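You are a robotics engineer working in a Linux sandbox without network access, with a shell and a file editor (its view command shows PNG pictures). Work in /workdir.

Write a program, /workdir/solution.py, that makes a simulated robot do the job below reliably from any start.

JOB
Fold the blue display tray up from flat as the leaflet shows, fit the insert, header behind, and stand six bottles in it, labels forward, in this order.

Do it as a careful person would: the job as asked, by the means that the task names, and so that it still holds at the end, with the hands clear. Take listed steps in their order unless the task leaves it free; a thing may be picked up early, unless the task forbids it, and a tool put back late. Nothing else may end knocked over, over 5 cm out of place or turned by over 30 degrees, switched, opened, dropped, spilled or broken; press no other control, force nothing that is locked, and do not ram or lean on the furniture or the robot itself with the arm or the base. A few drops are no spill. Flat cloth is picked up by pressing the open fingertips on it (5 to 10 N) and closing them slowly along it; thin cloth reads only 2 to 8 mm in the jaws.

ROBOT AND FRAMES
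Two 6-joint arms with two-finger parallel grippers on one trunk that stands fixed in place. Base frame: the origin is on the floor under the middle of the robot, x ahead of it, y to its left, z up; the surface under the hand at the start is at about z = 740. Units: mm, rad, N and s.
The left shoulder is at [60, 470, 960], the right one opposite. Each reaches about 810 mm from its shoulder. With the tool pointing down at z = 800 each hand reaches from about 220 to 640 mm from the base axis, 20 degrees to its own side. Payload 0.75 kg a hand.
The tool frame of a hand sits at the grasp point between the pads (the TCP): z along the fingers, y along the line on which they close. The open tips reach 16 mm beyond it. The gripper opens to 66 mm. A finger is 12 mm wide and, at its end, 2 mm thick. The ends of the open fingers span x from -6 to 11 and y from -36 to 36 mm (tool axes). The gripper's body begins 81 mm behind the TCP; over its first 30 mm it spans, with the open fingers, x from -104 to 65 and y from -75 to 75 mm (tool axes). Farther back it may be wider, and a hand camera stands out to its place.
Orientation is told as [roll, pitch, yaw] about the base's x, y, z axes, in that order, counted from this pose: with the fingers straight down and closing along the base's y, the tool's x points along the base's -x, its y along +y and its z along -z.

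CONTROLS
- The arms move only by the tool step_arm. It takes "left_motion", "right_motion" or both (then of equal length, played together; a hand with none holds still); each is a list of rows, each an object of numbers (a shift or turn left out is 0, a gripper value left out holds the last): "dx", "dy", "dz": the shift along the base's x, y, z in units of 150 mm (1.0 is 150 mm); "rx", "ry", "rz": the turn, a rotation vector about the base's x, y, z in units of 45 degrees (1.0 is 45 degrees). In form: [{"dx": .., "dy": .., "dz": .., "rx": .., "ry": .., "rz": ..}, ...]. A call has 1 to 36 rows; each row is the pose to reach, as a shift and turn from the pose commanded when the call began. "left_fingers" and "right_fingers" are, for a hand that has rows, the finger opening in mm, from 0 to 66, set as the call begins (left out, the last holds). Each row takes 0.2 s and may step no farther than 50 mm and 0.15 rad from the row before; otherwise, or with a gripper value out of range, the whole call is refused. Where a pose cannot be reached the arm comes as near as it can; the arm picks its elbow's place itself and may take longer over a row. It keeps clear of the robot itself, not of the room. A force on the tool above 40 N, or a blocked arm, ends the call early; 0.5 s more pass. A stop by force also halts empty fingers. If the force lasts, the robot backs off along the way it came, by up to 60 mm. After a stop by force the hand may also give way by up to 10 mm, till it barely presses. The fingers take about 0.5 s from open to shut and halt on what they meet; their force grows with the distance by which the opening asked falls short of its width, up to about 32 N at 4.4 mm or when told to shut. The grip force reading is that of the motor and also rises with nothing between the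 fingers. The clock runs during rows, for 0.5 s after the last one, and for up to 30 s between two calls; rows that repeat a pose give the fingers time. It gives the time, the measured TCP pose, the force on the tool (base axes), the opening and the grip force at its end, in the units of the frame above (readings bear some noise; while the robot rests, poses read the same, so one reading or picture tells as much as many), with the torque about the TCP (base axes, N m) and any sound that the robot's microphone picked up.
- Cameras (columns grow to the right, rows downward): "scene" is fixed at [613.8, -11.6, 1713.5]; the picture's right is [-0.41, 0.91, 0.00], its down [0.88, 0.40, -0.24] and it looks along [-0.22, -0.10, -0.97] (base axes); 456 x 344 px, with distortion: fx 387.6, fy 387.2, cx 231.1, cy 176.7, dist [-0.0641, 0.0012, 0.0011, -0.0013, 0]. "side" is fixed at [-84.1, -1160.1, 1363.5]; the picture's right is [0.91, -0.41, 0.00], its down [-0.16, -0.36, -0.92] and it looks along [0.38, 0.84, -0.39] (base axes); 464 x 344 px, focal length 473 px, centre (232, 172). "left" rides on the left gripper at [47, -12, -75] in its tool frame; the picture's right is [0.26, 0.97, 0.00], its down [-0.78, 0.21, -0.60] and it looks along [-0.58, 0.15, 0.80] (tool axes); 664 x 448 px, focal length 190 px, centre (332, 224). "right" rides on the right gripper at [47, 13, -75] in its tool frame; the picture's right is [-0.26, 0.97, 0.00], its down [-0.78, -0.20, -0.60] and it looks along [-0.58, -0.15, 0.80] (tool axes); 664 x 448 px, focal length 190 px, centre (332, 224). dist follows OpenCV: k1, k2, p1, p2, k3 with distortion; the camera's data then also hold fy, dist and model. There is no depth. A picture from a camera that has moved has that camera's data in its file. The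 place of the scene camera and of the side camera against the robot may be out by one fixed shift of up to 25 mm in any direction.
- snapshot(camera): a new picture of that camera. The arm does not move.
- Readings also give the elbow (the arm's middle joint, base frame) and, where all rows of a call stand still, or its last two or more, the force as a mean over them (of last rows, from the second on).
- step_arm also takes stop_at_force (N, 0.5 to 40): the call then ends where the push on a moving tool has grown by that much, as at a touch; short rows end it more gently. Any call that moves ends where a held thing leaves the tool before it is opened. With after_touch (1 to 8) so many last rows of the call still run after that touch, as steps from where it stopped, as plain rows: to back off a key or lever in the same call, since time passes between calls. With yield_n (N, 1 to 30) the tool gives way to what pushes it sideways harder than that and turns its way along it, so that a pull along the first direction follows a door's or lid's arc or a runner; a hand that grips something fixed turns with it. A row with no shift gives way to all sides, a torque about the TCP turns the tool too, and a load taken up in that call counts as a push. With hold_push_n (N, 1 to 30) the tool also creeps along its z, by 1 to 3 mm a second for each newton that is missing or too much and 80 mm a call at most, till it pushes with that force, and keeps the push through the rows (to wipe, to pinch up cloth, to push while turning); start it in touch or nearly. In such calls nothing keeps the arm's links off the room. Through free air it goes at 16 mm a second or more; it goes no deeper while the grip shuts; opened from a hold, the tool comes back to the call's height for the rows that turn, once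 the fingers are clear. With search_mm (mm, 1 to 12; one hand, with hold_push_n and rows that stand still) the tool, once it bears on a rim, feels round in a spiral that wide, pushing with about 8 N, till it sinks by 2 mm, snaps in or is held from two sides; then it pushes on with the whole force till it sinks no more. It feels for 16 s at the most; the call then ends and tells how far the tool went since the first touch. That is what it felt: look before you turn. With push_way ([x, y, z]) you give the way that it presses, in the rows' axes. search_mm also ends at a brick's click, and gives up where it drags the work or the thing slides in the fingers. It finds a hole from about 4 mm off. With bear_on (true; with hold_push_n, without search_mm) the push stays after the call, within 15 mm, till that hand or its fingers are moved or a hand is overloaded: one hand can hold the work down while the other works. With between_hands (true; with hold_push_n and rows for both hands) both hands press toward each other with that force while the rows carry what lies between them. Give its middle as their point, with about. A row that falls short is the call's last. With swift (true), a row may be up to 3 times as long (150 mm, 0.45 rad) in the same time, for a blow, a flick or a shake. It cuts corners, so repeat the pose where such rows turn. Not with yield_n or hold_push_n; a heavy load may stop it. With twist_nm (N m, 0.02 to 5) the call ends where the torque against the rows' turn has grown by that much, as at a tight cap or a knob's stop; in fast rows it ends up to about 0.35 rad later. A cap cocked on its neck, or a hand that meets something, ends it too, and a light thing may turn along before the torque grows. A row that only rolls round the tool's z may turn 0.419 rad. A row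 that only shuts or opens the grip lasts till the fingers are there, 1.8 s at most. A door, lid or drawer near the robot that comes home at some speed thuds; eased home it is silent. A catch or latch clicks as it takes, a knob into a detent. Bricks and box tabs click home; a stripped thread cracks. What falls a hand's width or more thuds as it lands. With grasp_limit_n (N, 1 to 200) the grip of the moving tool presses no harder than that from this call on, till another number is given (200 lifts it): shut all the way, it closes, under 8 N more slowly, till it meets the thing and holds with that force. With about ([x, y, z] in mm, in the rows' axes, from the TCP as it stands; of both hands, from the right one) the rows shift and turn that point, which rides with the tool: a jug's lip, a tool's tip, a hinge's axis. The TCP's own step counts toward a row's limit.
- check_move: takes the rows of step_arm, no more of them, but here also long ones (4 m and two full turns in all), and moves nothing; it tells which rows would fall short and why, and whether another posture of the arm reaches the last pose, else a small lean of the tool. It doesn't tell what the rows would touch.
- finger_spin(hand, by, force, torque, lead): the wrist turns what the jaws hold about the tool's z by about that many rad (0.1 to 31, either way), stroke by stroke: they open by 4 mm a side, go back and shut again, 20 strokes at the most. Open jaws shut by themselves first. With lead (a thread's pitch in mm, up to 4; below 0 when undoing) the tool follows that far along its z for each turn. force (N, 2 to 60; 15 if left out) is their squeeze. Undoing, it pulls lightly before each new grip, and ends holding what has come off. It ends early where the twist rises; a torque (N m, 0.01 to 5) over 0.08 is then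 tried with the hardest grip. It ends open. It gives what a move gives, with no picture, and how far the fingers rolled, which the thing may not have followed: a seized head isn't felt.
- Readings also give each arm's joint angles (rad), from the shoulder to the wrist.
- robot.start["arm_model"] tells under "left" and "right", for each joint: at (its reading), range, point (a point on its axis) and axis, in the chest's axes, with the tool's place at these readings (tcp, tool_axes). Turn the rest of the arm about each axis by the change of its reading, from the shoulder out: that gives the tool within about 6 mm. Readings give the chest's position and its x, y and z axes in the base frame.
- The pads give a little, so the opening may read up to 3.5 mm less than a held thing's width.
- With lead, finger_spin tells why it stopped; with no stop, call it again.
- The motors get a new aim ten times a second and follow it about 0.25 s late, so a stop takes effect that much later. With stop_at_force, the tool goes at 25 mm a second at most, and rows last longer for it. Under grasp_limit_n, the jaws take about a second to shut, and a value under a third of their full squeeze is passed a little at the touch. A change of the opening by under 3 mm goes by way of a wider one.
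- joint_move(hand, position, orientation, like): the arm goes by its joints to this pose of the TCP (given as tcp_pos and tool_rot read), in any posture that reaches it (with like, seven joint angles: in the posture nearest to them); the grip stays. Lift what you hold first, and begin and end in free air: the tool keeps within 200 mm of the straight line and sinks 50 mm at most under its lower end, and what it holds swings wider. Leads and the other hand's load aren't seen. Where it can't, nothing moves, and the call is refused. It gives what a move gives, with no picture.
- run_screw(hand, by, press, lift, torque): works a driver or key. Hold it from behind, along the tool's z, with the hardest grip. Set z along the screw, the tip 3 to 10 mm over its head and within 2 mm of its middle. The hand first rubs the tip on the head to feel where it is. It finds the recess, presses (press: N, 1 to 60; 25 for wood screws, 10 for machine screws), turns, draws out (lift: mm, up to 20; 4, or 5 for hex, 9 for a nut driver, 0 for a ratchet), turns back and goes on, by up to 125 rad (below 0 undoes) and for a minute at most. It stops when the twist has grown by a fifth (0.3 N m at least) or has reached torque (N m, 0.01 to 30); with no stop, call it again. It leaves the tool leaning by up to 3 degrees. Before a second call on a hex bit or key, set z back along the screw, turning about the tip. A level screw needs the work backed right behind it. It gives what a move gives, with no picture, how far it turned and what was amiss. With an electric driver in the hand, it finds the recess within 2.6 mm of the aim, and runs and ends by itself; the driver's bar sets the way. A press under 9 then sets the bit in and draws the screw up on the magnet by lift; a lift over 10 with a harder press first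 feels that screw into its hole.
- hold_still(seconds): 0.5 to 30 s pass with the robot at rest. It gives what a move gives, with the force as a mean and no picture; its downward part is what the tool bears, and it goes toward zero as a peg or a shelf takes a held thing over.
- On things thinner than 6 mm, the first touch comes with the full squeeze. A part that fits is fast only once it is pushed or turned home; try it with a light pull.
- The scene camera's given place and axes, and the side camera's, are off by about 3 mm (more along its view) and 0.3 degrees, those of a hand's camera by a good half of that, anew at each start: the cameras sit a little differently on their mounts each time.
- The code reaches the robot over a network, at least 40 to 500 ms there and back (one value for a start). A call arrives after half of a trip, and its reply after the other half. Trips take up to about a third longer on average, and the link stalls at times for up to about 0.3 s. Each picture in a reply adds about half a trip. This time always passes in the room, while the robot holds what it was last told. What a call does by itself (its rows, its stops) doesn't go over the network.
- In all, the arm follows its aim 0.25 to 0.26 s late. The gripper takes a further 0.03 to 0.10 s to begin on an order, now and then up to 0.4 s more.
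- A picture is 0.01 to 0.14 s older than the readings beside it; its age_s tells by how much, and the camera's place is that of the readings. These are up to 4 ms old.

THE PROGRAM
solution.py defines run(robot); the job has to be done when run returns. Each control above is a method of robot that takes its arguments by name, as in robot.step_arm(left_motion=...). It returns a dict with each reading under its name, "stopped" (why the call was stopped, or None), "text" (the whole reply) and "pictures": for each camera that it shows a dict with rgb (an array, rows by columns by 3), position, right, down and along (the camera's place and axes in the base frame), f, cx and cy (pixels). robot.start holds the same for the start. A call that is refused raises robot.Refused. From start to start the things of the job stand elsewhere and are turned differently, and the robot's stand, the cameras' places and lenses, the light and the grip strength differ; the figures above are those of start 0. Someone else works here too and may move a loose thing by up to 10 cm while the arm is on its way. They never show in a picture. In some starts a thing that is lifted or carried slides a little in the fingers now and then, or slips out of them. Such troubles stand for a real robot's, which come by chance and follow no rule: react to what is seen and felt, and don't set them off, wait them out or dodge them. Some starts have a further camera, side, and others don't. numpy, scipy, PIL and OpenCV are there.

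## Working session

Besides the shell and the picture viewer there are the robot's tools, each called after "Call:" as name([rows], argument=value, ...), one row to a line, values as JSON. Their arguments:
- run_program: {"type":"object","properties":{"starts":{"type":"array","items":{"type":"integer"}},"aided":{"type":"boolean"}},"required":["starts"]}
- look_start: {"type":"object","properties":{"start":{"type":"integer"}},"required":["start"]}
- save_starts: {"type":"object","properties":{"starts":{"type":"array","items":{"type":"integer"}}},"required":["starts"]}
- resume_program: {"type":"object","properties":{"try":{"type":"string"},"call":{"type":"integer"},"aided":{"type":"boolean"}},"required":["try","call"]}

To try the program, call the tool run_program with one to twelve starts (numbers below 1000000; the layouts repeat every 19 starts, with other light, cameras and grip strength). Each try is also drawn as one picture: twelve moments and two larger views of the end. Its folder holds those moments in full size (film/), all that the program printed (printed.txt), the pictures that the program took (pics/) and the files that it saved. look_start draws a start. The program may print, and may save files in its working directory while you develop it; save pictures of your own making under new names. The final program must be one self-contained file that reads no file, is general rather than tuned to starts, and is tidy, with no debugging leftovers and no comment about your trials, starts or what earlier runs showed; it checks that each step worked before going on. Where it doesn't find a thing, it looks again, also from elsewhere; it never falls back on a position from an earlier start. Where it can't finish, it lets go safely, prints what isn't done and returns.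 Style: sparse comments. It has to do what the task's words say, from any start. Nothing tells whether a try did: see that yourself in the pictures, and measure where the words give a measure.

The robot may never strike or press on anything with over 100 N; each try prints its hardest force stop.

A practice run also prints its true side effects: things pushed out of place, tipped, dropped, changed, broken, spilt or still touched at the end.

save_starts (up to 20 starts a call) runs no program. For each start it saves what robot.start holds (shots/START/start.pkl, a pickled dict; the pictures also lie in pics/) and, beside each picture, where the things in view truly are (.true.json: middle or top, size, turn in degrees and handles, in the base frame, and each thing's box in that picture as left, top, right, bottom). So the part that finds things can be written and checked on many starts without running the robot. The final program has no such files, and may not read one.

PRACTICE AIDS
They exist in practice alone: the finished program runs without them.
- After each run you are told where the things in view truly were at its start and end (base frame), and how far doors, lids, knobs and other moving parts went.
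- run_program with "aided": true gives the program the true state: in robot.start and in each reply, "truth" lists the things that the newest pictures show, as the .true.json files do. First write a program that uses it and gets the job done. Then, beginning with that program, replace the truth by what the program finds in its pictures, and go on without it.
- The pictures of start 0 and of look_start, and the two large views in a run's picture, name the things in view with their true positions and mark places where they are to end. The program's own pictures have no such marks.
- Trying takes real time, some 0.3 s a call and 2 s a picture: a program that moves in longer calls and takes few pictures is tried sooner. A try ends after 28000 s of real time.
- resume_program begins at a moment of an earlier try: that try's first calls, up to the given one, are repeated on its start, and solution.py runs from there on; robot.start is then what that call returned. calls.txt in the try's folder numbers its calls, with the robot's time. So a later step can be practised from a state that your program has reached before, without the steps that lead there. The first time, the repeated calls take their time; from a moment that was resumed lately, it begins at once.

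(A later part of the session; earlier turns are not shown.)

```bash
cd /workdir; cat src/d3_things.py src/f_fold.py
```

```text
# ---------------------------------------------------------------- bottles

TALL, RADIUS = 96.0, 17.5
BOTTLE = [([(14.5, 0), (17, 2), (17.5, 9)], 1), ([(17.6, 9), (17.6, 68.3)], 0),
          ([(17.5, 68.3), (17, 72), (15, 75.5), (11.8, 78)], 1), ([(11.6, 78), (11.6, 82)], 1), ([(14, 82), (14, 95), (13, 96)], 0)]
BOTTLE = [(np.vstack([circle(r, 28, z - TALL / 2) for r, z in rings]), value) for rings, value in BOTTLE]


def standing(x, y, floor=0.0):
    return dict(x=x, y=y, z=TABLE + floor + TALL / 2, yaw=0.0, tilt=0.0)


def middle(bottle):
    return vec(bottle["x"], bottle["y"], bottle["z"])


def axes(bottle):
    return rz(bottle["yaw"]) @ ry(bottle["tilt"])


def bottle_faces(bottle, eye):
    """Hulls in drawing order, each with 1 for dark glass."""
    p, R = middle(bottle), axes(bottle)
    level = (eye - p) @ R[:, 2]
    parts = sorted(BOTTLE, key=lambda part: -abs(np.clip(level, part[0][0, 2], part[0][-1, 2]) - level))
    return [(P @ R.T + p, value) for P, value in parts]


def glass(view):
    return ramp(view.soft[..., 2] / view.table[2], 0.72, 0.25) * ramp(view.blueness(), 0.32, 0.2)


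def bottle_score(view, X, axis):
    """How much the view looks like a bottle with its middle at each of the points X."""
    facing = view.p - X
    facing -= (facing @ axis)[..., None] * axis
    facing /= np.linalg.norm(facing, axis=-1, keepdims=True) + 1e-9
    beside = np.cross(axis, facing)

    def on(image, *spots):
        return np.array([view.at(image, X + axis * (z - TALL / 2) + r * (np.cos(a) * facing + np.sin(a) * beside))
                         for r, a, z in spots])

    dark, cream = glass(view), ramp(view.warmth(), 0.02, 0.07) * ramp(view.soft[..., 0] / view.table[0], 0.5, 0.7)
    top = [(0, 0, 94)] + [(9, a, 94) for a in (0, 1.57, -1.57, 3.14)] if axis[2] > 0.5 else [(14, a, z) for a in (-0.7, 0, 0.7) for z in (86, 92)]
    shoulder = on(dark, *[(16.6, a, 72.5) for a in (-1.2, -0.8, -0.4, 0, 0.4, 0.8, 1.2)]).mean(0)
    label = on(dark, *[(17.5, a, z) for a in (-0.6, 0.6) for z in (20, 55)]).mean(0)
    around = on(dark, (25, 1.57, 75), (25, -1.57, 75)).mean(0)
    return (shoulder - on(dark, *top).mean(0) - 0.5 * around - 0.5 * label).clip(0) * on(cream, *top).mean(0)


def spot_bottles(view, xs=(200, 700), ys=(-250, 580), floor=0.0, lying=False):
    """Scores and rough poses of what looks like bottles, the best first."""
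    X = grid(xs, ys, 2.0 + lying, TABLE + floor + (RADIUS if lying else TALL / 2))
    ways = np.arange(0, 6.28, 0.2618) if lying else [0.0]
    scores = np.array([bottle_score(view, X, rz(a) @ vec(1, 0, 0) if lying else UP) for a in ways])
    score, found = cv2.GaussianBlur(scores.max(0), (0, 0), 0.8), []
    while score.max() > 0.12:
        k = np.unravel_index(score.argmax(), score.shape)
        found.append((score[k], dict(zip("xyz", X[k]), yaw=ways[scores[:, k[0], k[1]].argmax()], tilt=lying * np.pi / 2)))
        score[np.linalg.norm(X - X[k], axis=-1) < 30] = 0
    return found


def fit_bottle(view, bottle, names=("x", "y")):
    """The pose that best explains the dark glass in the view, and the misfit."""
    hull = np.vstack([P for P, _ in bottle_faces(bottle, view.p)])
    part = view.crop(hull, 24)
    for scales, reach in (((0.5,), 12), ((1,), 3)):
        hull = np.vstack([P for P, _ in bottle_faces(bottle, view.p)])
        near = cv2.dilate(draw(part, [(hull, 1)], 1), disc(reach))
        match = Match([part], lambda v: (glass(v), v.free * near), bottle_faces)
        bottle = match.refine(bottle, names, scales, 8)
    return bottle, match.misfit(bottle)


def label_heading(view, bottle):
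    """The way in which the label's green dot faces, if it is in view."""
    p, R = middle(bottle), axes(bottle)
    eye = (view.p - p) @ R
    span = np.arccos(min(RADIUS / np.hypot(*eye[:2]), 1)) - 0.1
    angles = np.arctan2(eye[1], eye[0]) + np.linspace(-span, span, 81)
    X = np.array([[(RADIUS * np.cos(a), RADIUS * np.sin(a), z - TALL / 2) for a in angles] for z in np.arange(24, 43.0)])
    green = view.at(view.greenness(), X @ R.T + p).sum(0)
    if span < 0.3 or green.sum() * span * RADIUS / 40 < 10:
        return None
    a = green @ angles / green.sum()
    way = R @ vec(np.cos(a), np.sin(a), 0)
    return np.arctan2(way[1], way[0])


# ---------------------------------------------------------------- the insert

DECK, HEADER_Y, HEADER_TOP, HOLE = 20.0, 50.3, 125.0, 18.5
HOLES = np.array([(x, y, DECK) for y in (19.8, -28.3) for x in (54, 0, -54)])
SLAB = np.array([(x * a, y * b, z) for x, y in ((83, 50.5), (78, 55.5)) for a in (1, -1) for b in (1, -1) for z in (0, DECK)])
HEADER = np.array([(x, HEADER_Y + y, z) for x in (75, -75) for y in (1, -1) for z in (DECK, HEADER_TOP)])


def spot_insert(view, xs=(220, 760), ys=(-760, -100), floor=0.0):
    """The score and rough pose of what looks most like the insert."""
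    step, pad = 3.0, 108
    xs, ys = (xs[0] - pad, xs[1] + pad), (ys[0] - pad, ys[1] + pad)

    def plane(image, z):
        return view.at(image, grid(xs, ys, step, TABLE + floor + z)).astype(np.float32)

    def mean(image, kernel):
        return cv2.filter2D(image, -1, kernel / kernel.sum())

    radius = np.hypot(*np.mgrid[-8:9, -8:9]) * step
    red, warm = plane(view.soft[..., 0], DECK), ramp(view.warmth(), 0.01, 0.05) * ramp(view.soft[..., 0] / view.table[0], 0.6, 0.8)
    rim = cv2.erode(cv2.blur(red, (2, 2)), ((radius > 21.5) & (radius < 24)).astype(np.uint8))
    hole = ramp(1 - mean(red, 1.0 * (radius < 16)) / (rim + 1), 0.0, 0.25) * (rim > 0.5 * view.table[0])
    band = ramp(view.blueness(), 0.15, 0.3)
    cues = [(hole, HOLES, 1.0), (plane(warm, DECK), [(x, y) for x in (-77, -27, 27, 77) for y in (-50, -4, 44)], 0.2),
            (plane(band, 111), [(x, HEADER_Y) for x in (-70, -25, 25, 70)], 0.25),
            (plane(view.greenness(), 63.5), [(0, HEADER_Y)], 1.5),
            (plane(warm, 115), [(x, HEADER_Y) for x in (-68, -25, 25, 68)], 0.25)]
    k, best = int(pad / step), (0.0, None)
    h, w = red.shape[0] - 2 * k, red.shape[1] - 2 * k
    for yaw in np.arange(-np.pi, np.pi, rad(4)):
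        score = np.zeros((h, w), np.float32)
        for image, points, weight in cues:
            for i, j in np.round(np.array(points)[:, :2] @ rz(yaw)[:2, :2].T / step).astype(int) + k:
                score += weight * image[i:i + h, j:j + w]
        score = cv2.blur(score, (3, 3))
        if score.max() > best[0]:
            i, j = np.unravel_index(score.argmax(), score.shape)
            best = score.max(), (vec(xs[0] + pad + i * step, ys[0] + pad + j * step, TABLE + floor), rz(yaw))
    return best


def fit_insert(view, pose, slack=(20, 20, 0.01, 1e-4, 1e-4, 0.2), reaches=(7, 4, 2.5, 2), holes=range(6)):
    """Fits the rims of the holes; gives the pose and how many rims' worth of edge agrees."""
    p0, R0 = pose
    N = np.tile(circle(1, 32), (len(holes), 1))
    P, x = np.repeat(HOLES[list(holes)], 32, 0) + N * HOLE, np.zeros(6)

    def seen(x, P):
        return view.project(P @ (R0 @ expm(x[3:])).T + p0 + R0 @ x[:3])

    eye = (view.p - p0) @ R0
    cross = P + (eye - P) * ((HEADER_Y - P[:, 1:2]) / (eye[1] - P[:, 1:2] + 1e-9))
    hidden = (eye[1] > HEADER_Y) & (abs(cross[:, 0]) < 80) & (cross[:, 2] < HEADER_TOP + 12)
    for reach in reaches:
        u = seen(x, P)
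        t = seen(x, P + np.cross(UP, N) * 0.5) - u
        n = np.c_[t[:, 1], -t[:, 0]] / np.linalg.norm(t, axis=1)[:, None]
        n *= np.sign(((seen(x, P + N * 0.5) - u) * n).sum(1))[:, None]
        line = u[:, None] + n[:, None] * np.arange(-reach - 2, reach + 2.1, 0.5)[:, None]
        red, free = view.sample(view.soft[..., 0], line), view.sample(view.free, line)
        rise = red[:, 5:-3] - red[:, 3:-5]
        score = rise * (red[:, 8:] > 1.12 * red[:, :-8]) * (free[:, 8:] * free[:, :-8] > 0.9)
        ok = (score.max(1) > 4) & ~hidden
        if ok.sum() < 24:
            return pose, 0.0
        goal = u + n * (0.5 * peak(score, rise) - reach)[:, None]
        x, r, _ = robust_fit(lambda x: ((seen(x, P) - goal) * n).sum(1)[ok], x, [0.01] * 3 + [1e-5] * 3, vec(*slack), reach / 4)
    return (p0 + R0 @ x[:3], R0 @ expm(x[3:])), (abs(r) < 0.7).sum() / 32


def header_shown(view, pose):
    """Whether the header's green dot is seen where this pose puts it."""
    return view.at(view.greenness(), pose[0] + (circle(9, 8) @ rx(np.pi / 2) + (0, HEADER_Y - 1, 63.5)) @ pose[1].T).mean() > 0.25


# ---------------------------------------------------------------- folding

class Across:
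    """A hand set with its fingers closing across a crease; u runs outward from the crease."""

    def __init__(self, hand, origin, out, R):
        self.hand, self.origin, self.out, self.R = hand, origin, out, R
        self.axis = np.cross(out, UP)
        self.inward, self.low = -np.sign(R[:, 1] @ out), np.sign(1e-6 - R[2, 0])

    def corner(self, finger, width):
        """The lowest corner of the inner (1) or outer (-1) finger's pad."""
        return vec(4 + 5.1 * self.low, finger * self.inward * width / 2, 16.15)

    def pose(self, finger, u, z, roll, width):
        R = expm(self.axis * roll) @ self.R
        return self.origin + self.out * u + UP * z - R @ self.corner(finger, width), R

    def tip(self, finger):
        d = self.hand.point(self.corner(finger, self.hand.width)) - self.origin
        return vec(d @ self.out, d[2])


class Folder:
    def __init__(self, rig, tray):
        self.rig, self.tray = rig, tray

    def overlook(self, hand, x=130, y=0, z=140):
        place = frame(self.tray)
        head = place.yaw + np.pi * (hand.sign > 0)
        self.rig.travel(hand, place.at(x * hand.sign, y, z), tool(head, 0.2, head), 70, fingers=66, grasp_limit_n=200, rest=2)
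        return hand.look()

    def see(self, views, **ranges):
        """Fits the tray's place and these creases, each searched over a range of degrees."""
        match, place = Match(views, blue_card, tray_faces), ["x", "y", "yaw"]
        best = None
        for dx, dy, spin in ((0, 0, 0), (0, 40, 0), (0, -40, 0), (50, 0, 0.2), (-50, 0, -0.2), (0, 90, 0), (0, -90, 0)):
            s = dict(self.tray)
            s.update(x=s["x"] + dx, y=s["y"] + dy, yaw=s["yaw"] + spin)
            s = match.refine(s, place, (0.125, 0.25), 8)
            for _ in range(2):
                for name, (low, high) in ranges.items():
                    s = match.scan(s, name, rad(np.arange(low, high + 1, 2.5)))
                s = match.refine(s, place + list(ranges), (0.25, 0.5) if max(map(len, ranges), default=0) < 6 else (0.5,))
            s = match.refine(s, place + list(ranges), (1,))
            misfit = match.misfit(s)
            if best is None or misfit < best[0]:
                best = misfit, s
            if misfit < 0.006:
                break
        self.tray = best[1]
        log("see", tell(self.tray), "%.4f" % best[0])
        if best[0] > 0.02:
            raise Failed("the tray does not look as expected")

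    def ease(self, hand, width=66, up=50):
        """Takes the push off, then opens and rises."""
        hand.bear()
        p, R = hand.aim()
        self.rig.move(hand, (p + UP * 3, R), rest=0)
        self.rig.move(hand, (p + UP * 5, R), (p + (UP - 0.4 * R[:, 2]) * up, R), fingers=width, grasp_limit_n=200)

    def pinch_up(self, lifter, length, helper=None, flat=True, top=0.62):
        """Raises a flap by its edge: one finger stands behind the crease, the other pinches the edge and rolls up."""
        rig, behind = self.rig, 15
        span = behind + length

        def at(a, roll, width, z=1.8):
            return a.pose(1, -behind, z + 2.4 * max(np.sin(roll), 0), roll, width)

        def land(a, roll, force, finger):
            p, R = at(a, roll, 66)
            rig.travel(a.hand, p - R[:, 2] * 70, R, 60, fingers=66, grasp_limit_n=200)
            rig.move(a.hand, at(a, roll, 66, 15), learn=True)
            rig.place(a.hand, *at(a, roll, 66, 5))
            rig.move(a.hand, at(a, roll, 66), rest=0)
            a.hand.bear((0, 0, -force), a.corner(finger, 66))
            rig.move(a.hand, at(a, roll, 66), rest=0)

        def catch(a):
            land(a, -0.036, 5, -1)
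            rig.move(a.hand, at(a, -0.036, span), fingers=span - 7, grasp_limit_n=9, rest=4)
            width = max(a.hand.width, span - 3)
            a.hand.bear((0, 0, -15), a.corner(1, width))
            rig.move(a.hand, at(a, -0.026, width), fingers=span - 10)
            rig.move(a.hand, at(a, 0.04, width), turn=0.04, rest=0)
            log("caught", a.tip(-1), a.hand.width)

        hand = lifter.hand
        if flat and helper is None:
            catch(lifter)
        else:
            land(lifter, 0, 19, 1)
            if flat:
                catch(helper)
            rig.move(hand, at(lifter, 0, span), fingers=span - 10, grasp_limit_n=10, rest=4)
            log("pinched", lifter.tip(-1), hand.width)
            if flat:
                self.ease(helper.hand, up=40)
        width = hand.width

        def rolled(r):
            return at(lifter, r, width - span + behind * np.cos(r) + np.sqrt(length ** 2 - (behind * np.sin(r)) ** 2))

        rig.move(hand, *map(rolled, np.linspace(0.1, top, 6)), fingers=width - 16, rest=5)
        log("rolled", lifter.tip(-1), hand.width)
        rig.move(hand, *map(rolled, np.linspace(top, 0.3, 4)[1:]), fingers=min(hand.width + 2, 66), rest=0)
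        self.ease(hand)

    def at_wall(self, hand, s, x, pitch):
        place = frame(self.tray)
        return Across(hand, place.at(x * hand.sign, WALL * s, 0), place.R[:, 1] * s,
                      expm(place.R[:, 1] * pitch * hand.sign) @ tool(place.yaw + np.pi))

    def bend_wall(self, s, goal):
        """Takes the raised wall by its faces and bends it past upright, since it springs back."""
        rig, hand, angle = self.rig, self.rig.right, self.tray[SIDES[s]]
        a = self.at_wall(hand, s, 75, 0.2)
        u, z = WALL_HEIGHT * np.cos(angle), WALL_HEIGHT * np.sin(angle)
        roll = max(angle - np.pi / 2, -0.45)
        if angle < rad(45):
            rig.travel(hand, *a.pose(-1, u + 10, 60, -0.2, 40), 60, fingers=40)
            rig.move(hand, a.pose(-1, u + 6, 4, roll, 40), learn=True)
            u += (z - 4) * np.tan(roll) - 1
            rig.move(hand, a.pose(-1, u, 4, roll, 40), rest=0)
            rig.move(hand, a.pose(-1, u, 4, roll, 22), fingers=22, rest=0)
            rig.move(hand, a.pose(-1, u, 7, roll, 8), fingers=0, grasp_limit_n=20, rest=5)
            depth, shift = 33, a.tip(-1)[0] - 22
        else:
            depth = 36
            p, R = a.pose(0, depth * np.cos(angle), 0.8 + depth * np.sin(angle), roll, 0)
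            rig.travel(hand, p - R[:, 2] * 45, R, 60, fingers=40)
            rig.move(hand, (p, R))
            rig.move(hand, (p, R), fingers=0, grasp_limit_n=25, rest=4)
            shift = 0

        def turned(r):
            return a.pose(0, shift - depth * np.sin(r), 0.8 + depth * np.cos(r), r, 0)

        top = goal - np.pi / 2
        rig.move(hand, *map(turned, np.linspace(roll, top, 8)), turn=0.09, grasp_limit_n=200, fingers=0)
        rig.robot.hold_still(seconds=10)
        log("bent", a.tip(0), hand.width)
        rig.move(hand, *map(turned, np.linspace(top, 0, 4)))
        p, R = hand.aim()
        rig.move(hand, (p, R), fingers=40, rest=0)
        rig.move(hand, (p + UP * 50, R))
        self.tray.update({SIDES[s]: rad(85), "x": self.tray["x"] + shift * a.out[0], "y": self.tray["y"] + shift * a.out[1]})

    def raise_wall(self, s):
        rig, name = self.rig, SIDES[s]
        for _ in range(10):
            self.see([self.overlook(rig.right, y=-30 * s)], **{name: (0, 110)})
            angle = np.degrees(self.tray[name])
            if 80 < angle < 92:
                return
            if angle < 13:
                self.pinch_up(self.at_wall(rig.right, s, 72, 0.25), WALL_HEIGHT, self.at_wall(rig.left, s, 76, 0.35), angle < 5)
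                rig.move(rig.left, (frame(self.tray).at(-210, 0, 130), rig.left.aim()[1]))
            else:
                self.bend_wall(s, rad(146))
        raise Failed(f"the {name} wall does not stand")

    def holding(self, hand, up=0.0, angle=None, tray=None):
        """The pose in which a hand holds the front wall."""
        tray = tray or self.tray
        place, head = frame(tray), np.pi * (hand.sign > 0)
        lean = place.R @ rx(np.pi / 2 - (angle or tray["front"]))
        R = lean @ tool(head, 0.6, head)
        return place.at(42 * hand.sign, -WALL, 0.8) + lean[:, 2] * (26 + up) - R @ TIP, R

    def hold(self, hand):
        rig = self.rig
        rig.travel(hand, *self.holding(hand, 55), 70, fingers=30, grasp_limit_n=200)
        rig.move(hand, self.holding(hand), learn=True)
        rig.move(hand, self.holding(hand), fingers=0, grasp_limit_n=20, rest=4)
        rig.move(hand, self.holding(hand), fingers=0, grasp_limit_n=200, rest=0)

    def press(self, hand, force=9):
        hand.bear((0, 0, -force), TIP)
        self.rig.move(hand, self.holding(hand, 0, rad(90)), rest=0)

    def let_go(self, hand):
        hand.bear()
        self.rig.move(hand, self.holding(hand, 1), rest=0)
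        self.rig.move(hand, self.holding(hand, 1), self.holding(hand, 60), fingers=24, grasp_limit_n=200)

    def close_end(self, hand, holder):
        """Sweeps the end flap up and over the ears with one finger, the other backs it, and both press it home."""
        rig, place, e = self.rig, frame(self.tray), hand.sign
        out = place.R[:, 0] * e
        a = Across(hand, place.at(0, -4, 0), out, expm(out * 0.1 * e) @ tool(place.yaw + np.pi / 2))

        def inner(u, z, width, lean=0.75):
            return a.pose(1, u, z, -lean, width)

        def outer(u, z, width, lean):
            return a.pose(-1, u, z, -lean, width)

        def say(tag):
            log(tag, a.tip(1), a.tip(-1), hand.width, hand.grip, place.R.T @ hand.force, place.local(holder.point()))

        rig.travel(hand, *inner(205, 60, 0), 70, fingers=0, grasp_limit_n=200)
        rig.move(hand, inner(205, 12, 0), learn=True)
        rig.place(hand, *inner(203, 4, 0))
        p, R = self.holding(holder, 10)
        rig.move(holder, (p, expm(place.R[:, 1] * -0.05 * e) @ R))
        say("lifted")
        rig.move(hand, inner(180, 4, 0), step=10, rest=0)
        rig.move(hand, inner(176, 14, 0), rest=0)
        self.press(holder)
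        say("under")
        rig.move(hand, inner(168, 32, 0), inner(154, 50, 0), step=10, rest=0)
        say("a")
        rig.move(hand, inner(132, 66, 50), fingers=50)
        say("b")
        rig.move(hand, inner(110, 75, 50), inner(88, 77, 50), step=10)
        say("c")
        rig.move(hand, inner(70, 72, 50), outer(94, 28, 50, 0.75), step=10)
        say("d")
        rig.move(hand, outer(92.5, 27, 42, 0.5), fingers=42, turn=0.07)
        say("e")
        rig.move(hand, outer(92.5, 24, 36, 0.2), fingers=36, turn=0.07)
        say("f")
        rig.move(hand, outer(92.5, 18, 26, 0), fingers=26, turn=0.07)
        say("g")
        rig.move(hand, outer(92, 7, 20, 0), fingers=20)
        say("low")
        rig.move(hand, outer(92, 7, 7, 0), fingers=0, rest=4)
        say("h")
        for n in (20, 12, 7):
            rig.move(hand, outer(92, 7, 7, 0), fingers=0, grasp_limit_n=n, rest=3)
            say(n)
        rig.move(hand, outer(92, 2, 7, 0), rest=3)
        say("down")
        p, R = hand.aim()
        rig.move(hand, (p, R), fingers=12, grasp_limit_n=200)
        say("open")
        rig.move(hand, (p, R), (p + UP * 60, R), fingers=24)

    def bend_ear(self, hand, s, goal):
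        """Pinches the ear from above and turns it about its crease."""
        rig, place, e = self.rig, frame(self.tray), hand.sign
        name = f"{ENDS[e]} {SIDES[s]} ear"
        lean = place.R @ rx(s * (min(self.tray[SIDES[s]], rad(87)) - np.pi / 2))

        def at(angle, up=0):
            spin = -e * s * angle
            R = lean @ tool(spin + np.pi * (e * s > 0))
            return place.at(EAR * e, WALL * s, 0.8) + lean @ (rz(spin) @ vec(36 * e, 0, 0) + UP * (24 + up)) - R @ TIP, R

        start = self.tray[name]
        rig.travel(hand, *at(start, 50), 70, fingers=30, grasp_limit_n=200)
        rig.move(hand, at(start), learn=True)
        rig.move(hand, at(start), fingers=0, grasp_limit_n=20, rest=4)
        rig.move(hand, *map(at, np.linspace(start, goal, 12)[1:]))
        rig.robot.hold_still(seconds=8)
        log("ear", hand.width, np.degrees(logm(hand.pose()[1] @ hand.aim()[1].T)), hand.point() - hand.aim()[0] - hand.aim()[1] @ TIP)
        rig.move(hand, *map(at, np.linspace(goal, rad(85), 6)[1:]))
        rig.move(hand, at(rad(85)), at(rad(85), 50), fingers=24, grasp_limit_n=200)
        self.tray[name] = rad(85)

    def fold_ears(self, hand):
        e = hand.sign
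        names = {s: f"{ENDS[e]} {SIDES[s]} ear" for s in SIDES}
        for s in SIDES:
            self.bend_ear(hand, s, rad(146))
        self.see([self.overlook(hand, x=110)], **{name: (0, 120) for name in names.values()}, front=(70, 100), back=(70, 100))
```

```bash
cd /workdir; cat src/g_bottles.py src/h_insert.py
```

```text
# ---------------------------------------------------------------- handling bottles

ROW = [vec(x, y, TABLE + TALL / 2) for y in (440, 500) for x in range(298, 620, 62)]
CAP_GRIP = vec(4, 0, 7.5)


def apart(a, b):
    return np.linalg.norm((a - b)[:2])


def off_line(p, a, b):
    p, a, b = p[:2], a[:2], b[:2]
    return np.linalg.norm(p - a - (b - a) * np.clip((p - a) @ (b - a) / ((b - a) @ (b - a) + 1e-9), 0, 1))


class Grip:
    """How a bottle sits in the hand: the tool's lean when it is upright, and its middle in the tool's frame."""

    def __init__(self, lean, offset=None):
        self.lean = lean
        self.offset = CAP_GRIP - tool(0, lean)[2] * 41 if offset is None else offset
        self.foot = self.offset - tool(0, lean)[2] * TALL / 2

    def pose(self, p, yaw):
        R = tool(yaw, self.lean)
        return p - R @ self.offset, R


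class Bottles:
    def __init__(self, rig):
        self.rig, self.hand = rig, rig.left
        self.loose, self.grip = [], None

    def confirmed(self, view, near=None, reach=130, **how):
        limits = {} if near is None else dict(xs=(near[0] - reach, near[0] + reach), ys=(near[1] - reach, near[1] + reach))
        fits = [fit_bottle(view, bottle) for _, bottle in spot_bottles(view, **limits, **how)[:9]]
        return [middle(bottle) for bottle, misfit in fits if misfit < 0.17]

    def survey(self, count, spots):
        """Looks from place after place till that many bottles stand on the table."""
        self.loose = []
        for x, y in [*spots, (330, 200), (540, 200), (340, 420), (560, 420), (330, 0), (560, 30), (450, 300)]:
            for p in self.confirmed(self.rig.gaze(self.hand, vec(x, y, TABLE + 60), 300, 0.0)):
                if all(apart(p, other) > 28 for other in self.loose):
                    self.loose.append(p)
            log("survey", np.array(self.loose)[:, :2].tolist() if self.loose else None)
            if len(self.loose) >= count:
                return
        raise Failed(f"only {len(self.loose)} of {count} bottles were found")

    def hover(self, k, grip, yaw):
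        """Looks at a bottle from just over its cap and renews its place."""
        rig, hand = self.rig, self.hand
        rig.travel(hand, *above(grip.pose(self.loose[k], yaw), 32), 106, fingers=46, grasp_limit_n=200, rest=2)
        view = hand.look()
        found = [p for p in self.confirmed(view, self.loose[k], 30) if apart(p, self.loose[k]) < 22]
        if not found:
            raise Failed("a bottle is not where it was")
        log("hover", found[0] - self.loose[k])
        self.loose[k] = found[0]
        return label_heading(view, standing(*found[0][:2]))

    def pick(self, k, grip, yaw):
        rig, hand = self.rig, self.hand
        pose = grip.pose(self.loose[k], yaw)
        rig.move(hand, above(pose, 22), above(pose, 10), learn=True, rest=0)
        rig.place(hand, *pose)
        rig.move(hand, pose, fingers=0, rest=3)
        log("picked", hand.width, hand.grip)
        if not 23 < hand.width < 30:
            raise Failed("the grip missed a bottle's cap")
        self.grip = grip
        return self.loose.pop(k)

    def check_grip(self):
        """Finds in a picture how the bottle sits in the hand."""
        view, (p, R) = self.hand.look(), self.hand.pose()
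        axis = R @ tool(0, self.grip.lean)[2]
        yaw = tool_yaw(R)
        start = dict(zip("xyz", p + R @ self.grip.offset), yaw=yaw, tilt=np.arctan2(axis @ rz(yaw)[:, 0], axis[2]))
        bottle, misfit = fit_bottle(view, start, ("x", "y", "z", "tilt"))
        axis = axes(bottle)[:, 2] @ R
        grip = Grip(np.arctan2(-axis[0], -axis[2]), (middle(bottle) - p) @ R)
        log("grip", "%.3f %.3f" % (misfit, grip.lean - self.grip.lean), grip.offset - self.grip.offset, grip.foot - self.grip.foot)
        if misfit > 0.3 or self.hand.width < 20:
            raise Failed("the bottle is not in the hand")
        self.grip = grip
        return view, bottle

    def carry(self, goal, yaws, height):
        """Takes the bottle, with its foot at that height, to over the goal; gives the yaw chosen."""
        hand, grip = self.hand, self.grip
        p, R = hand.aim()
        level = TABLE + TALL / 2 + height
        first = grip.pose(vec(*(p + R @ grip.offset)[:2], level), tool_yaw(R))
        ways = [(hand.glide(first, grip.pose(vec(*goal[:2], level), yaw), grip.offset), yaw) for yaw in yaws]
        (_, poses), yaw = max(ways, key=lambda way: min(way[0][0], 0.2))
        self.rig.move(hand, *poses, step=24, learn=True)
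        return yaw

    def release(self, pose):
        self.rig.move(self.hand, pose, fingers=38, rest=2)
        self.grip = None
        self.rig.move(self.hand, above(pose, 36), rest=2)

    def set_down(self):
        """Stands the bottle in the hand on a free place of the row."""
        hand = self.hand
        here = hand.point(self.grip.offset)
        free = [p for p in ROW if all(apart(p, other) > 56 for other in self.loose)]
        slot = min(free, key=lambda p: apart(p, here) + 1000 * (p[1] > 450) + 300 * self.blocked(here, p))
        now = tool_yaw(hand.aim()[1])
        yaw = self.carry(slot, (now, -1.2, -0.6, 0.0, -1.8, 1.2), 110 if self.blocked(here, slot) else 13)
        self.check_grip()
        pose = self.grip.pose(slot, yaw)
        self.rig.move(hand, above(pose, 6), learn=True)
        self.rig.move(hand, above(pose, -4), step=5)
        log("down", hand.lag())
        self.release(above(pose, hand.lag() - 4.5))
        found = [p for p in self.confirmed(hand.look(), slot, 30) if apart(p, slot) < 22]
        if not found:
            raise Failed("a bottle did not stay standing")
        self.loose.append(found[0])

    def blocked(self, a, b):
        return any(off_line(p, a, b) < 47 for p in self.loose if apart(p, a) > 1)

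    def easy_grip(self, k):
        """The most upright grip that the arm can take and that keeps the fingers off the neighbours."""
        hand, p, best = self.hand, self.loose[k], (-9, None, None)
        for lean in np.arange(0.15, 1.06, 0.1):
            for turn in (0, -0.4, 0.4, -0.8, 0.8, -1.3, 1.3):
                grip, yaw = Grip(lean), hand.bearing(p) + turn
                pose, across = grip.pose(p, yaw), rz(yaw)[:, 1] * 30
                gap = min([off_line(other, p - across, p + across) for other in self.loose if other is not p] + [30])
                score = 5 * min(hand.room(pose, above(pose, 45)), 0.1) + gap / 30 - 0.5 * lean - 0.02 * abs(turn)
                best = max(best, (score, grip, yaw), key=lambda option: option[0])
        return best[1:]

    def clear_away(self):
        """Moves the bottles out of the room that the folding needs."""
        while any(p[1] < 385 for p in self.loose):
            k = max((k for k, p in enumerate(self.loose) if p[1] < 385), key=lambda k: self.loose[k][1])
            grip, yaw = self.easy_grip(k)
            self.hover(k, grip, yaw)
            self.pick(k, grip, yaw)
            self.set_down()

    def pick_by_label(self, k):
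        """Picks a bottle up with its label toward the hand's camera; gives the yaw at which it then faces heading pi."""
        hand, grip, label = self.hand, Grip(0.2), None
        for yaw in (0.0, 2.0, -2.0, 1.0, -1.0):
            label = self.hover(k, grip, yaw)
            if label is not None:
                break
        else:
            raise Failed("a bottle's label was not found")
        for _ in range(3):
            off = min((0, 0.1, -0.1, 0.2, -0.2, 0.3, -0.3),
                      key=lambda off: abs(off) - 20 * min(hand.room(grip.pose(self.loose[k], label + np.pi + off)), 0.06))
            if abs(wrap(label + np.pi + off - yaw)) < 0.12:
                break
            yaw = label + np.pi + off
            label = self.hover(k, grip, yaw) or label
        self.pick(k, grip, yaw)
        return wrap(yaw - label - np.pi)

    def stand_in(self, insert, hole, empty):
        """Stands the nearest bottle in a hole, its label away from the header."""
        rig, hand = self.rig, self.hand
        k = min(range(len(self.loose)), key=lambda k: apart(self.loose[k], insert[0]))
        off = self.pick_by_label(k)

        def seat(insert):
            return insert[0] + insert[1] @ vec(*HOLES[hole, :2], TALL / 2), heading(insert[1]) + np.pi / 2 + off

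        p, yaw = seat(insert)
        here, door = hand.point(self.grip.offset), insert[0] + insert[1] @ vec(-150, HOLES[hole, 1], 0)
        self.carry(door, [yaw], 110 if self.blocked(here, door) else 13)
        self.carry(p - insert[1][:, 0] * 40, [yaw], 60)
        for _ in range(3):
            view, bottle = self.check_grip()
            seen, rims = fit_insert(view, insert, (6, 6, 0.01, 1e-4, 1e-4, 0.02), holes=empty)
            label = label_heading(view, bottle)
            log("hole", hole, seen[0] - insert[0], "%.1f" % rims, label and np.degrees(wrap(label - heading(seen[1]) + np.pi / 2)))
            if rims < 0.55:
                raise Failed("the insert is not where it was")
            insert = seen
            p, yaw = seat(insert)
            pose = self.grip.pose(p, yaw)
            rig.move(hand, above(pose, 58), above(pose, DECK + 12), learn=True)
            rig.place(hand, *above(pose, DECK + 4), 0.5, self.grip.foot)
            rig.move(hand, above(pose, DECK - 7), step=6)
            log("entered", hand.lag(), hand.point(self.grip.foot) - p)
            if hand.lag() < 3.5:
                rig.move(hand, above(pose, -3), step=8)
                log("seated", hand.lag(), hand.point(self.grip.foot) - p)
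                self.release(above(pose, hand.lag() - 3.5))
                return insert
            rig.move(hand, above(pose, 58), above(self.grip.pose(p - insert[1][:, 0] * 40, yaw), 58), learn=True)
        raise Failed("a bottle does not go into its hole")


# ---------------------------------------------------------------- handling the insert

def level(x, y, yaw, floor=0.0):
    return vec(x, y, TABLE + floor), rz(yaw)


class Insert:
    def __init__(self, rig):
        self.rig, self.hand = rig, rig.right
        self.pose, self.grip = None, None

    def find(self, near, hand=None, floor=0.0, holes=range(6)):
        """Looks for the insert about a point, from one side after another."""
        hand = hand or self.hand
        for dx, dy, turn in ((0, 0, 0), (0, 0, 1.4), (0, 90, -0.8), (0, -90, 0.8), (-90, 0, 0), (90, 0, 0)):
            target = vec(near[0] + dx, near[1] + dy, TABLE + DECK)
            view = self.rig.gaze(hand, target, 300, hand.bearing(target) + turn, clear=150)
            score, pose = spot_insert(view, (target[0] - 170, target[0] + 170), (target[1] - 170, target[1] + 170), floor)
            pose, rims = fit_insert(view, pose, holes=holes)
            log("insert", "%.1f %.1f %.1f" % (score, rims, np.degrees(heading(pose[1]))), pose[0])
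            if rims > 0.66 * len(holes) and header_shown(view, pose):
                self.pose = pose
                return pose
            if rims > 0.3 * len(holes):
                near = pose[0]
        raise Failed("the insert was not found")

    def holding(self, pose, grip=None):
        offset, R = grip or self.grip
        return pose[0] + pose[1] @ offset, pose[1] @ R

    def best_grip(self, goal):
        """The grip on the header that suits both the insert's place and the goal, with the room that it leaves."""
        options = []
        for flip in (0, np.pi):
            for along in (0, 22, -22, 44, -44):
                for lean in (0, 0.15, -0.15, 0.3, -0.3, 0.5, -0.5):
                    R = tool(flip, lean, 0)
                    grip = vec(along, HEADER_Y, HEADER_TOP - 27) - R @ TIP, R
                    room = self.hand.room(*[above(self.holding(pose, grip), up) for pose in (self.pose, goal) for up in (0, 62)])
                    options.append((min(room, 0.12) - 0.0006 * abs(along) - 0.05 * abs(lean), room, grip))
        return max(options, key=lambda option: option[0])[1:]

    def pick(self, grip):
        rig, hand = self.rig, self.hand
        for _ in range(3):
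            rig.travel(hand, *above(self.holding(self.pose, grip), 50), 140, fingers=50, grasp_limit_n=200, rest=2)
            seen, rims = fit_insert(hand.look(), self.pose)
            log("over insert", seen[0] - self.pose[0], rims)
            if rims < 2:
                raise Failed("the insert is not where it was")
            moved, self.pose = apart(seen[0], self.pose[0]), seen
            if moved < 8:
                break
        pose = self.holding(self.pose, grip)
        rig.move(hand, above(pose, 35), above(pose, 12), learn=True)
        rig.place(hand, *pose)
        rig.move(hand, pose, fingers=0, grasp_limit_n=15, rest=5)
        rig.move(hand, pose, fingers=0, grasp_limit_n=200)
        log("header", hand.width)
        self.grip = grip

    def check_grip(self):
        """Finds in a picture how the insert hangs in the hand."""
        view, (p, R) = self.hand.look(), self.hand.pose()
        spin = R @ self.grip[1].T
        (q, Q), rims = fit_insert(view, (p - spin @ self.grip[0], spin), (8, 4, 6, 0.03, 0.15, 0.03), (12, 7, 4, 2.5, 2))
        log("insert grip", rims, (p - q) @ Q - self.grip[0], np.degrees(logm(Q.T @ spin)))
        if rims < 2:
            raise Failed("the insert is not in the hand")
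        self.grip = (p - q) @ Q, Q.T @ R

    def carry(self, goal, height):
        hand, (p, R) = self.hand, self.hand.aim()
        pivot = -self.grip[0] @ self.grip[1]
        first = self.holding(level(*(p + R @ pivot)[:2], heading(R @ self.grip[1].T), height))
        self.rig.move(hand, *hand.glide(first, self.holding(level(*goal[0][:2], heading(goal[1]), height)), pivot)[1], step=24, learn=True)

    def release(self, goal):
        pose = self.holding(goal)
        self.rig.move(self.hand, above(pose, -4), step=8)
        log("insert down", self.hand.lag())
        pose = above(pose, self.hand.lag() - 4.5)
        self.rig.move(self.hand, pose, fingers=24, rest=2)
        self.grip, self.pose = None, goal
        self.rig.move(self.hand, above(pose, 50))

    def set_aside(self):
        """Puts the insert well to the right, turned as it will go into the tray as far as the arm allows."""
        goals = [level(400, -500, -np.pi / 2 + turn) for turn in (0, 0.8, -0.8, 1.6, -1.6)]
        goal = next((goal for goal in goals if self.best_grip(goal)[0] > 0.03), goals[0])
        self.pick(self.best_grip(goal)[1])
        self.carry(goal, 14)
        self.check_grip()
        self.release(goal)

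    def fit(self, goal):
        """Lowers the insert into the tray."""
        rig, hand = self.rig, self.hand
        if self.best_grip(goal)[0] < 0.03:
            self.set_aside()
        self.pick(self.best_grip(goal)[1])
        self.carry(level(*(goal[0] + goal[1][:, 0] * 215)[:2], heading(goal[1])), 14)
        self.carry(goal, 60)
        self.check_grip()
        centre = -self.grip[0] @ self.grip[1]
        for dx, dy in ((0, 0), (0, 2.5), (0, -2.5), (2.5, 0), (-2.5, 0)):
            pose = self.holding((goal[0] + goal[1] @ vec(dx, dy, 0), goal[1]))
            rig.place(hand, *above(pose, 53), 0.6, centre)
            rig.move(hand, above(pose, 36), step=6)
            log("insert entered", hand.lag(), hand.point(centre) - goal[0])
            if hand.lag() < 4:
                return self.release(goal)
            rig.move(hand, above(pose, 56))
        raise Failed("the insert does not go into the tray")
```

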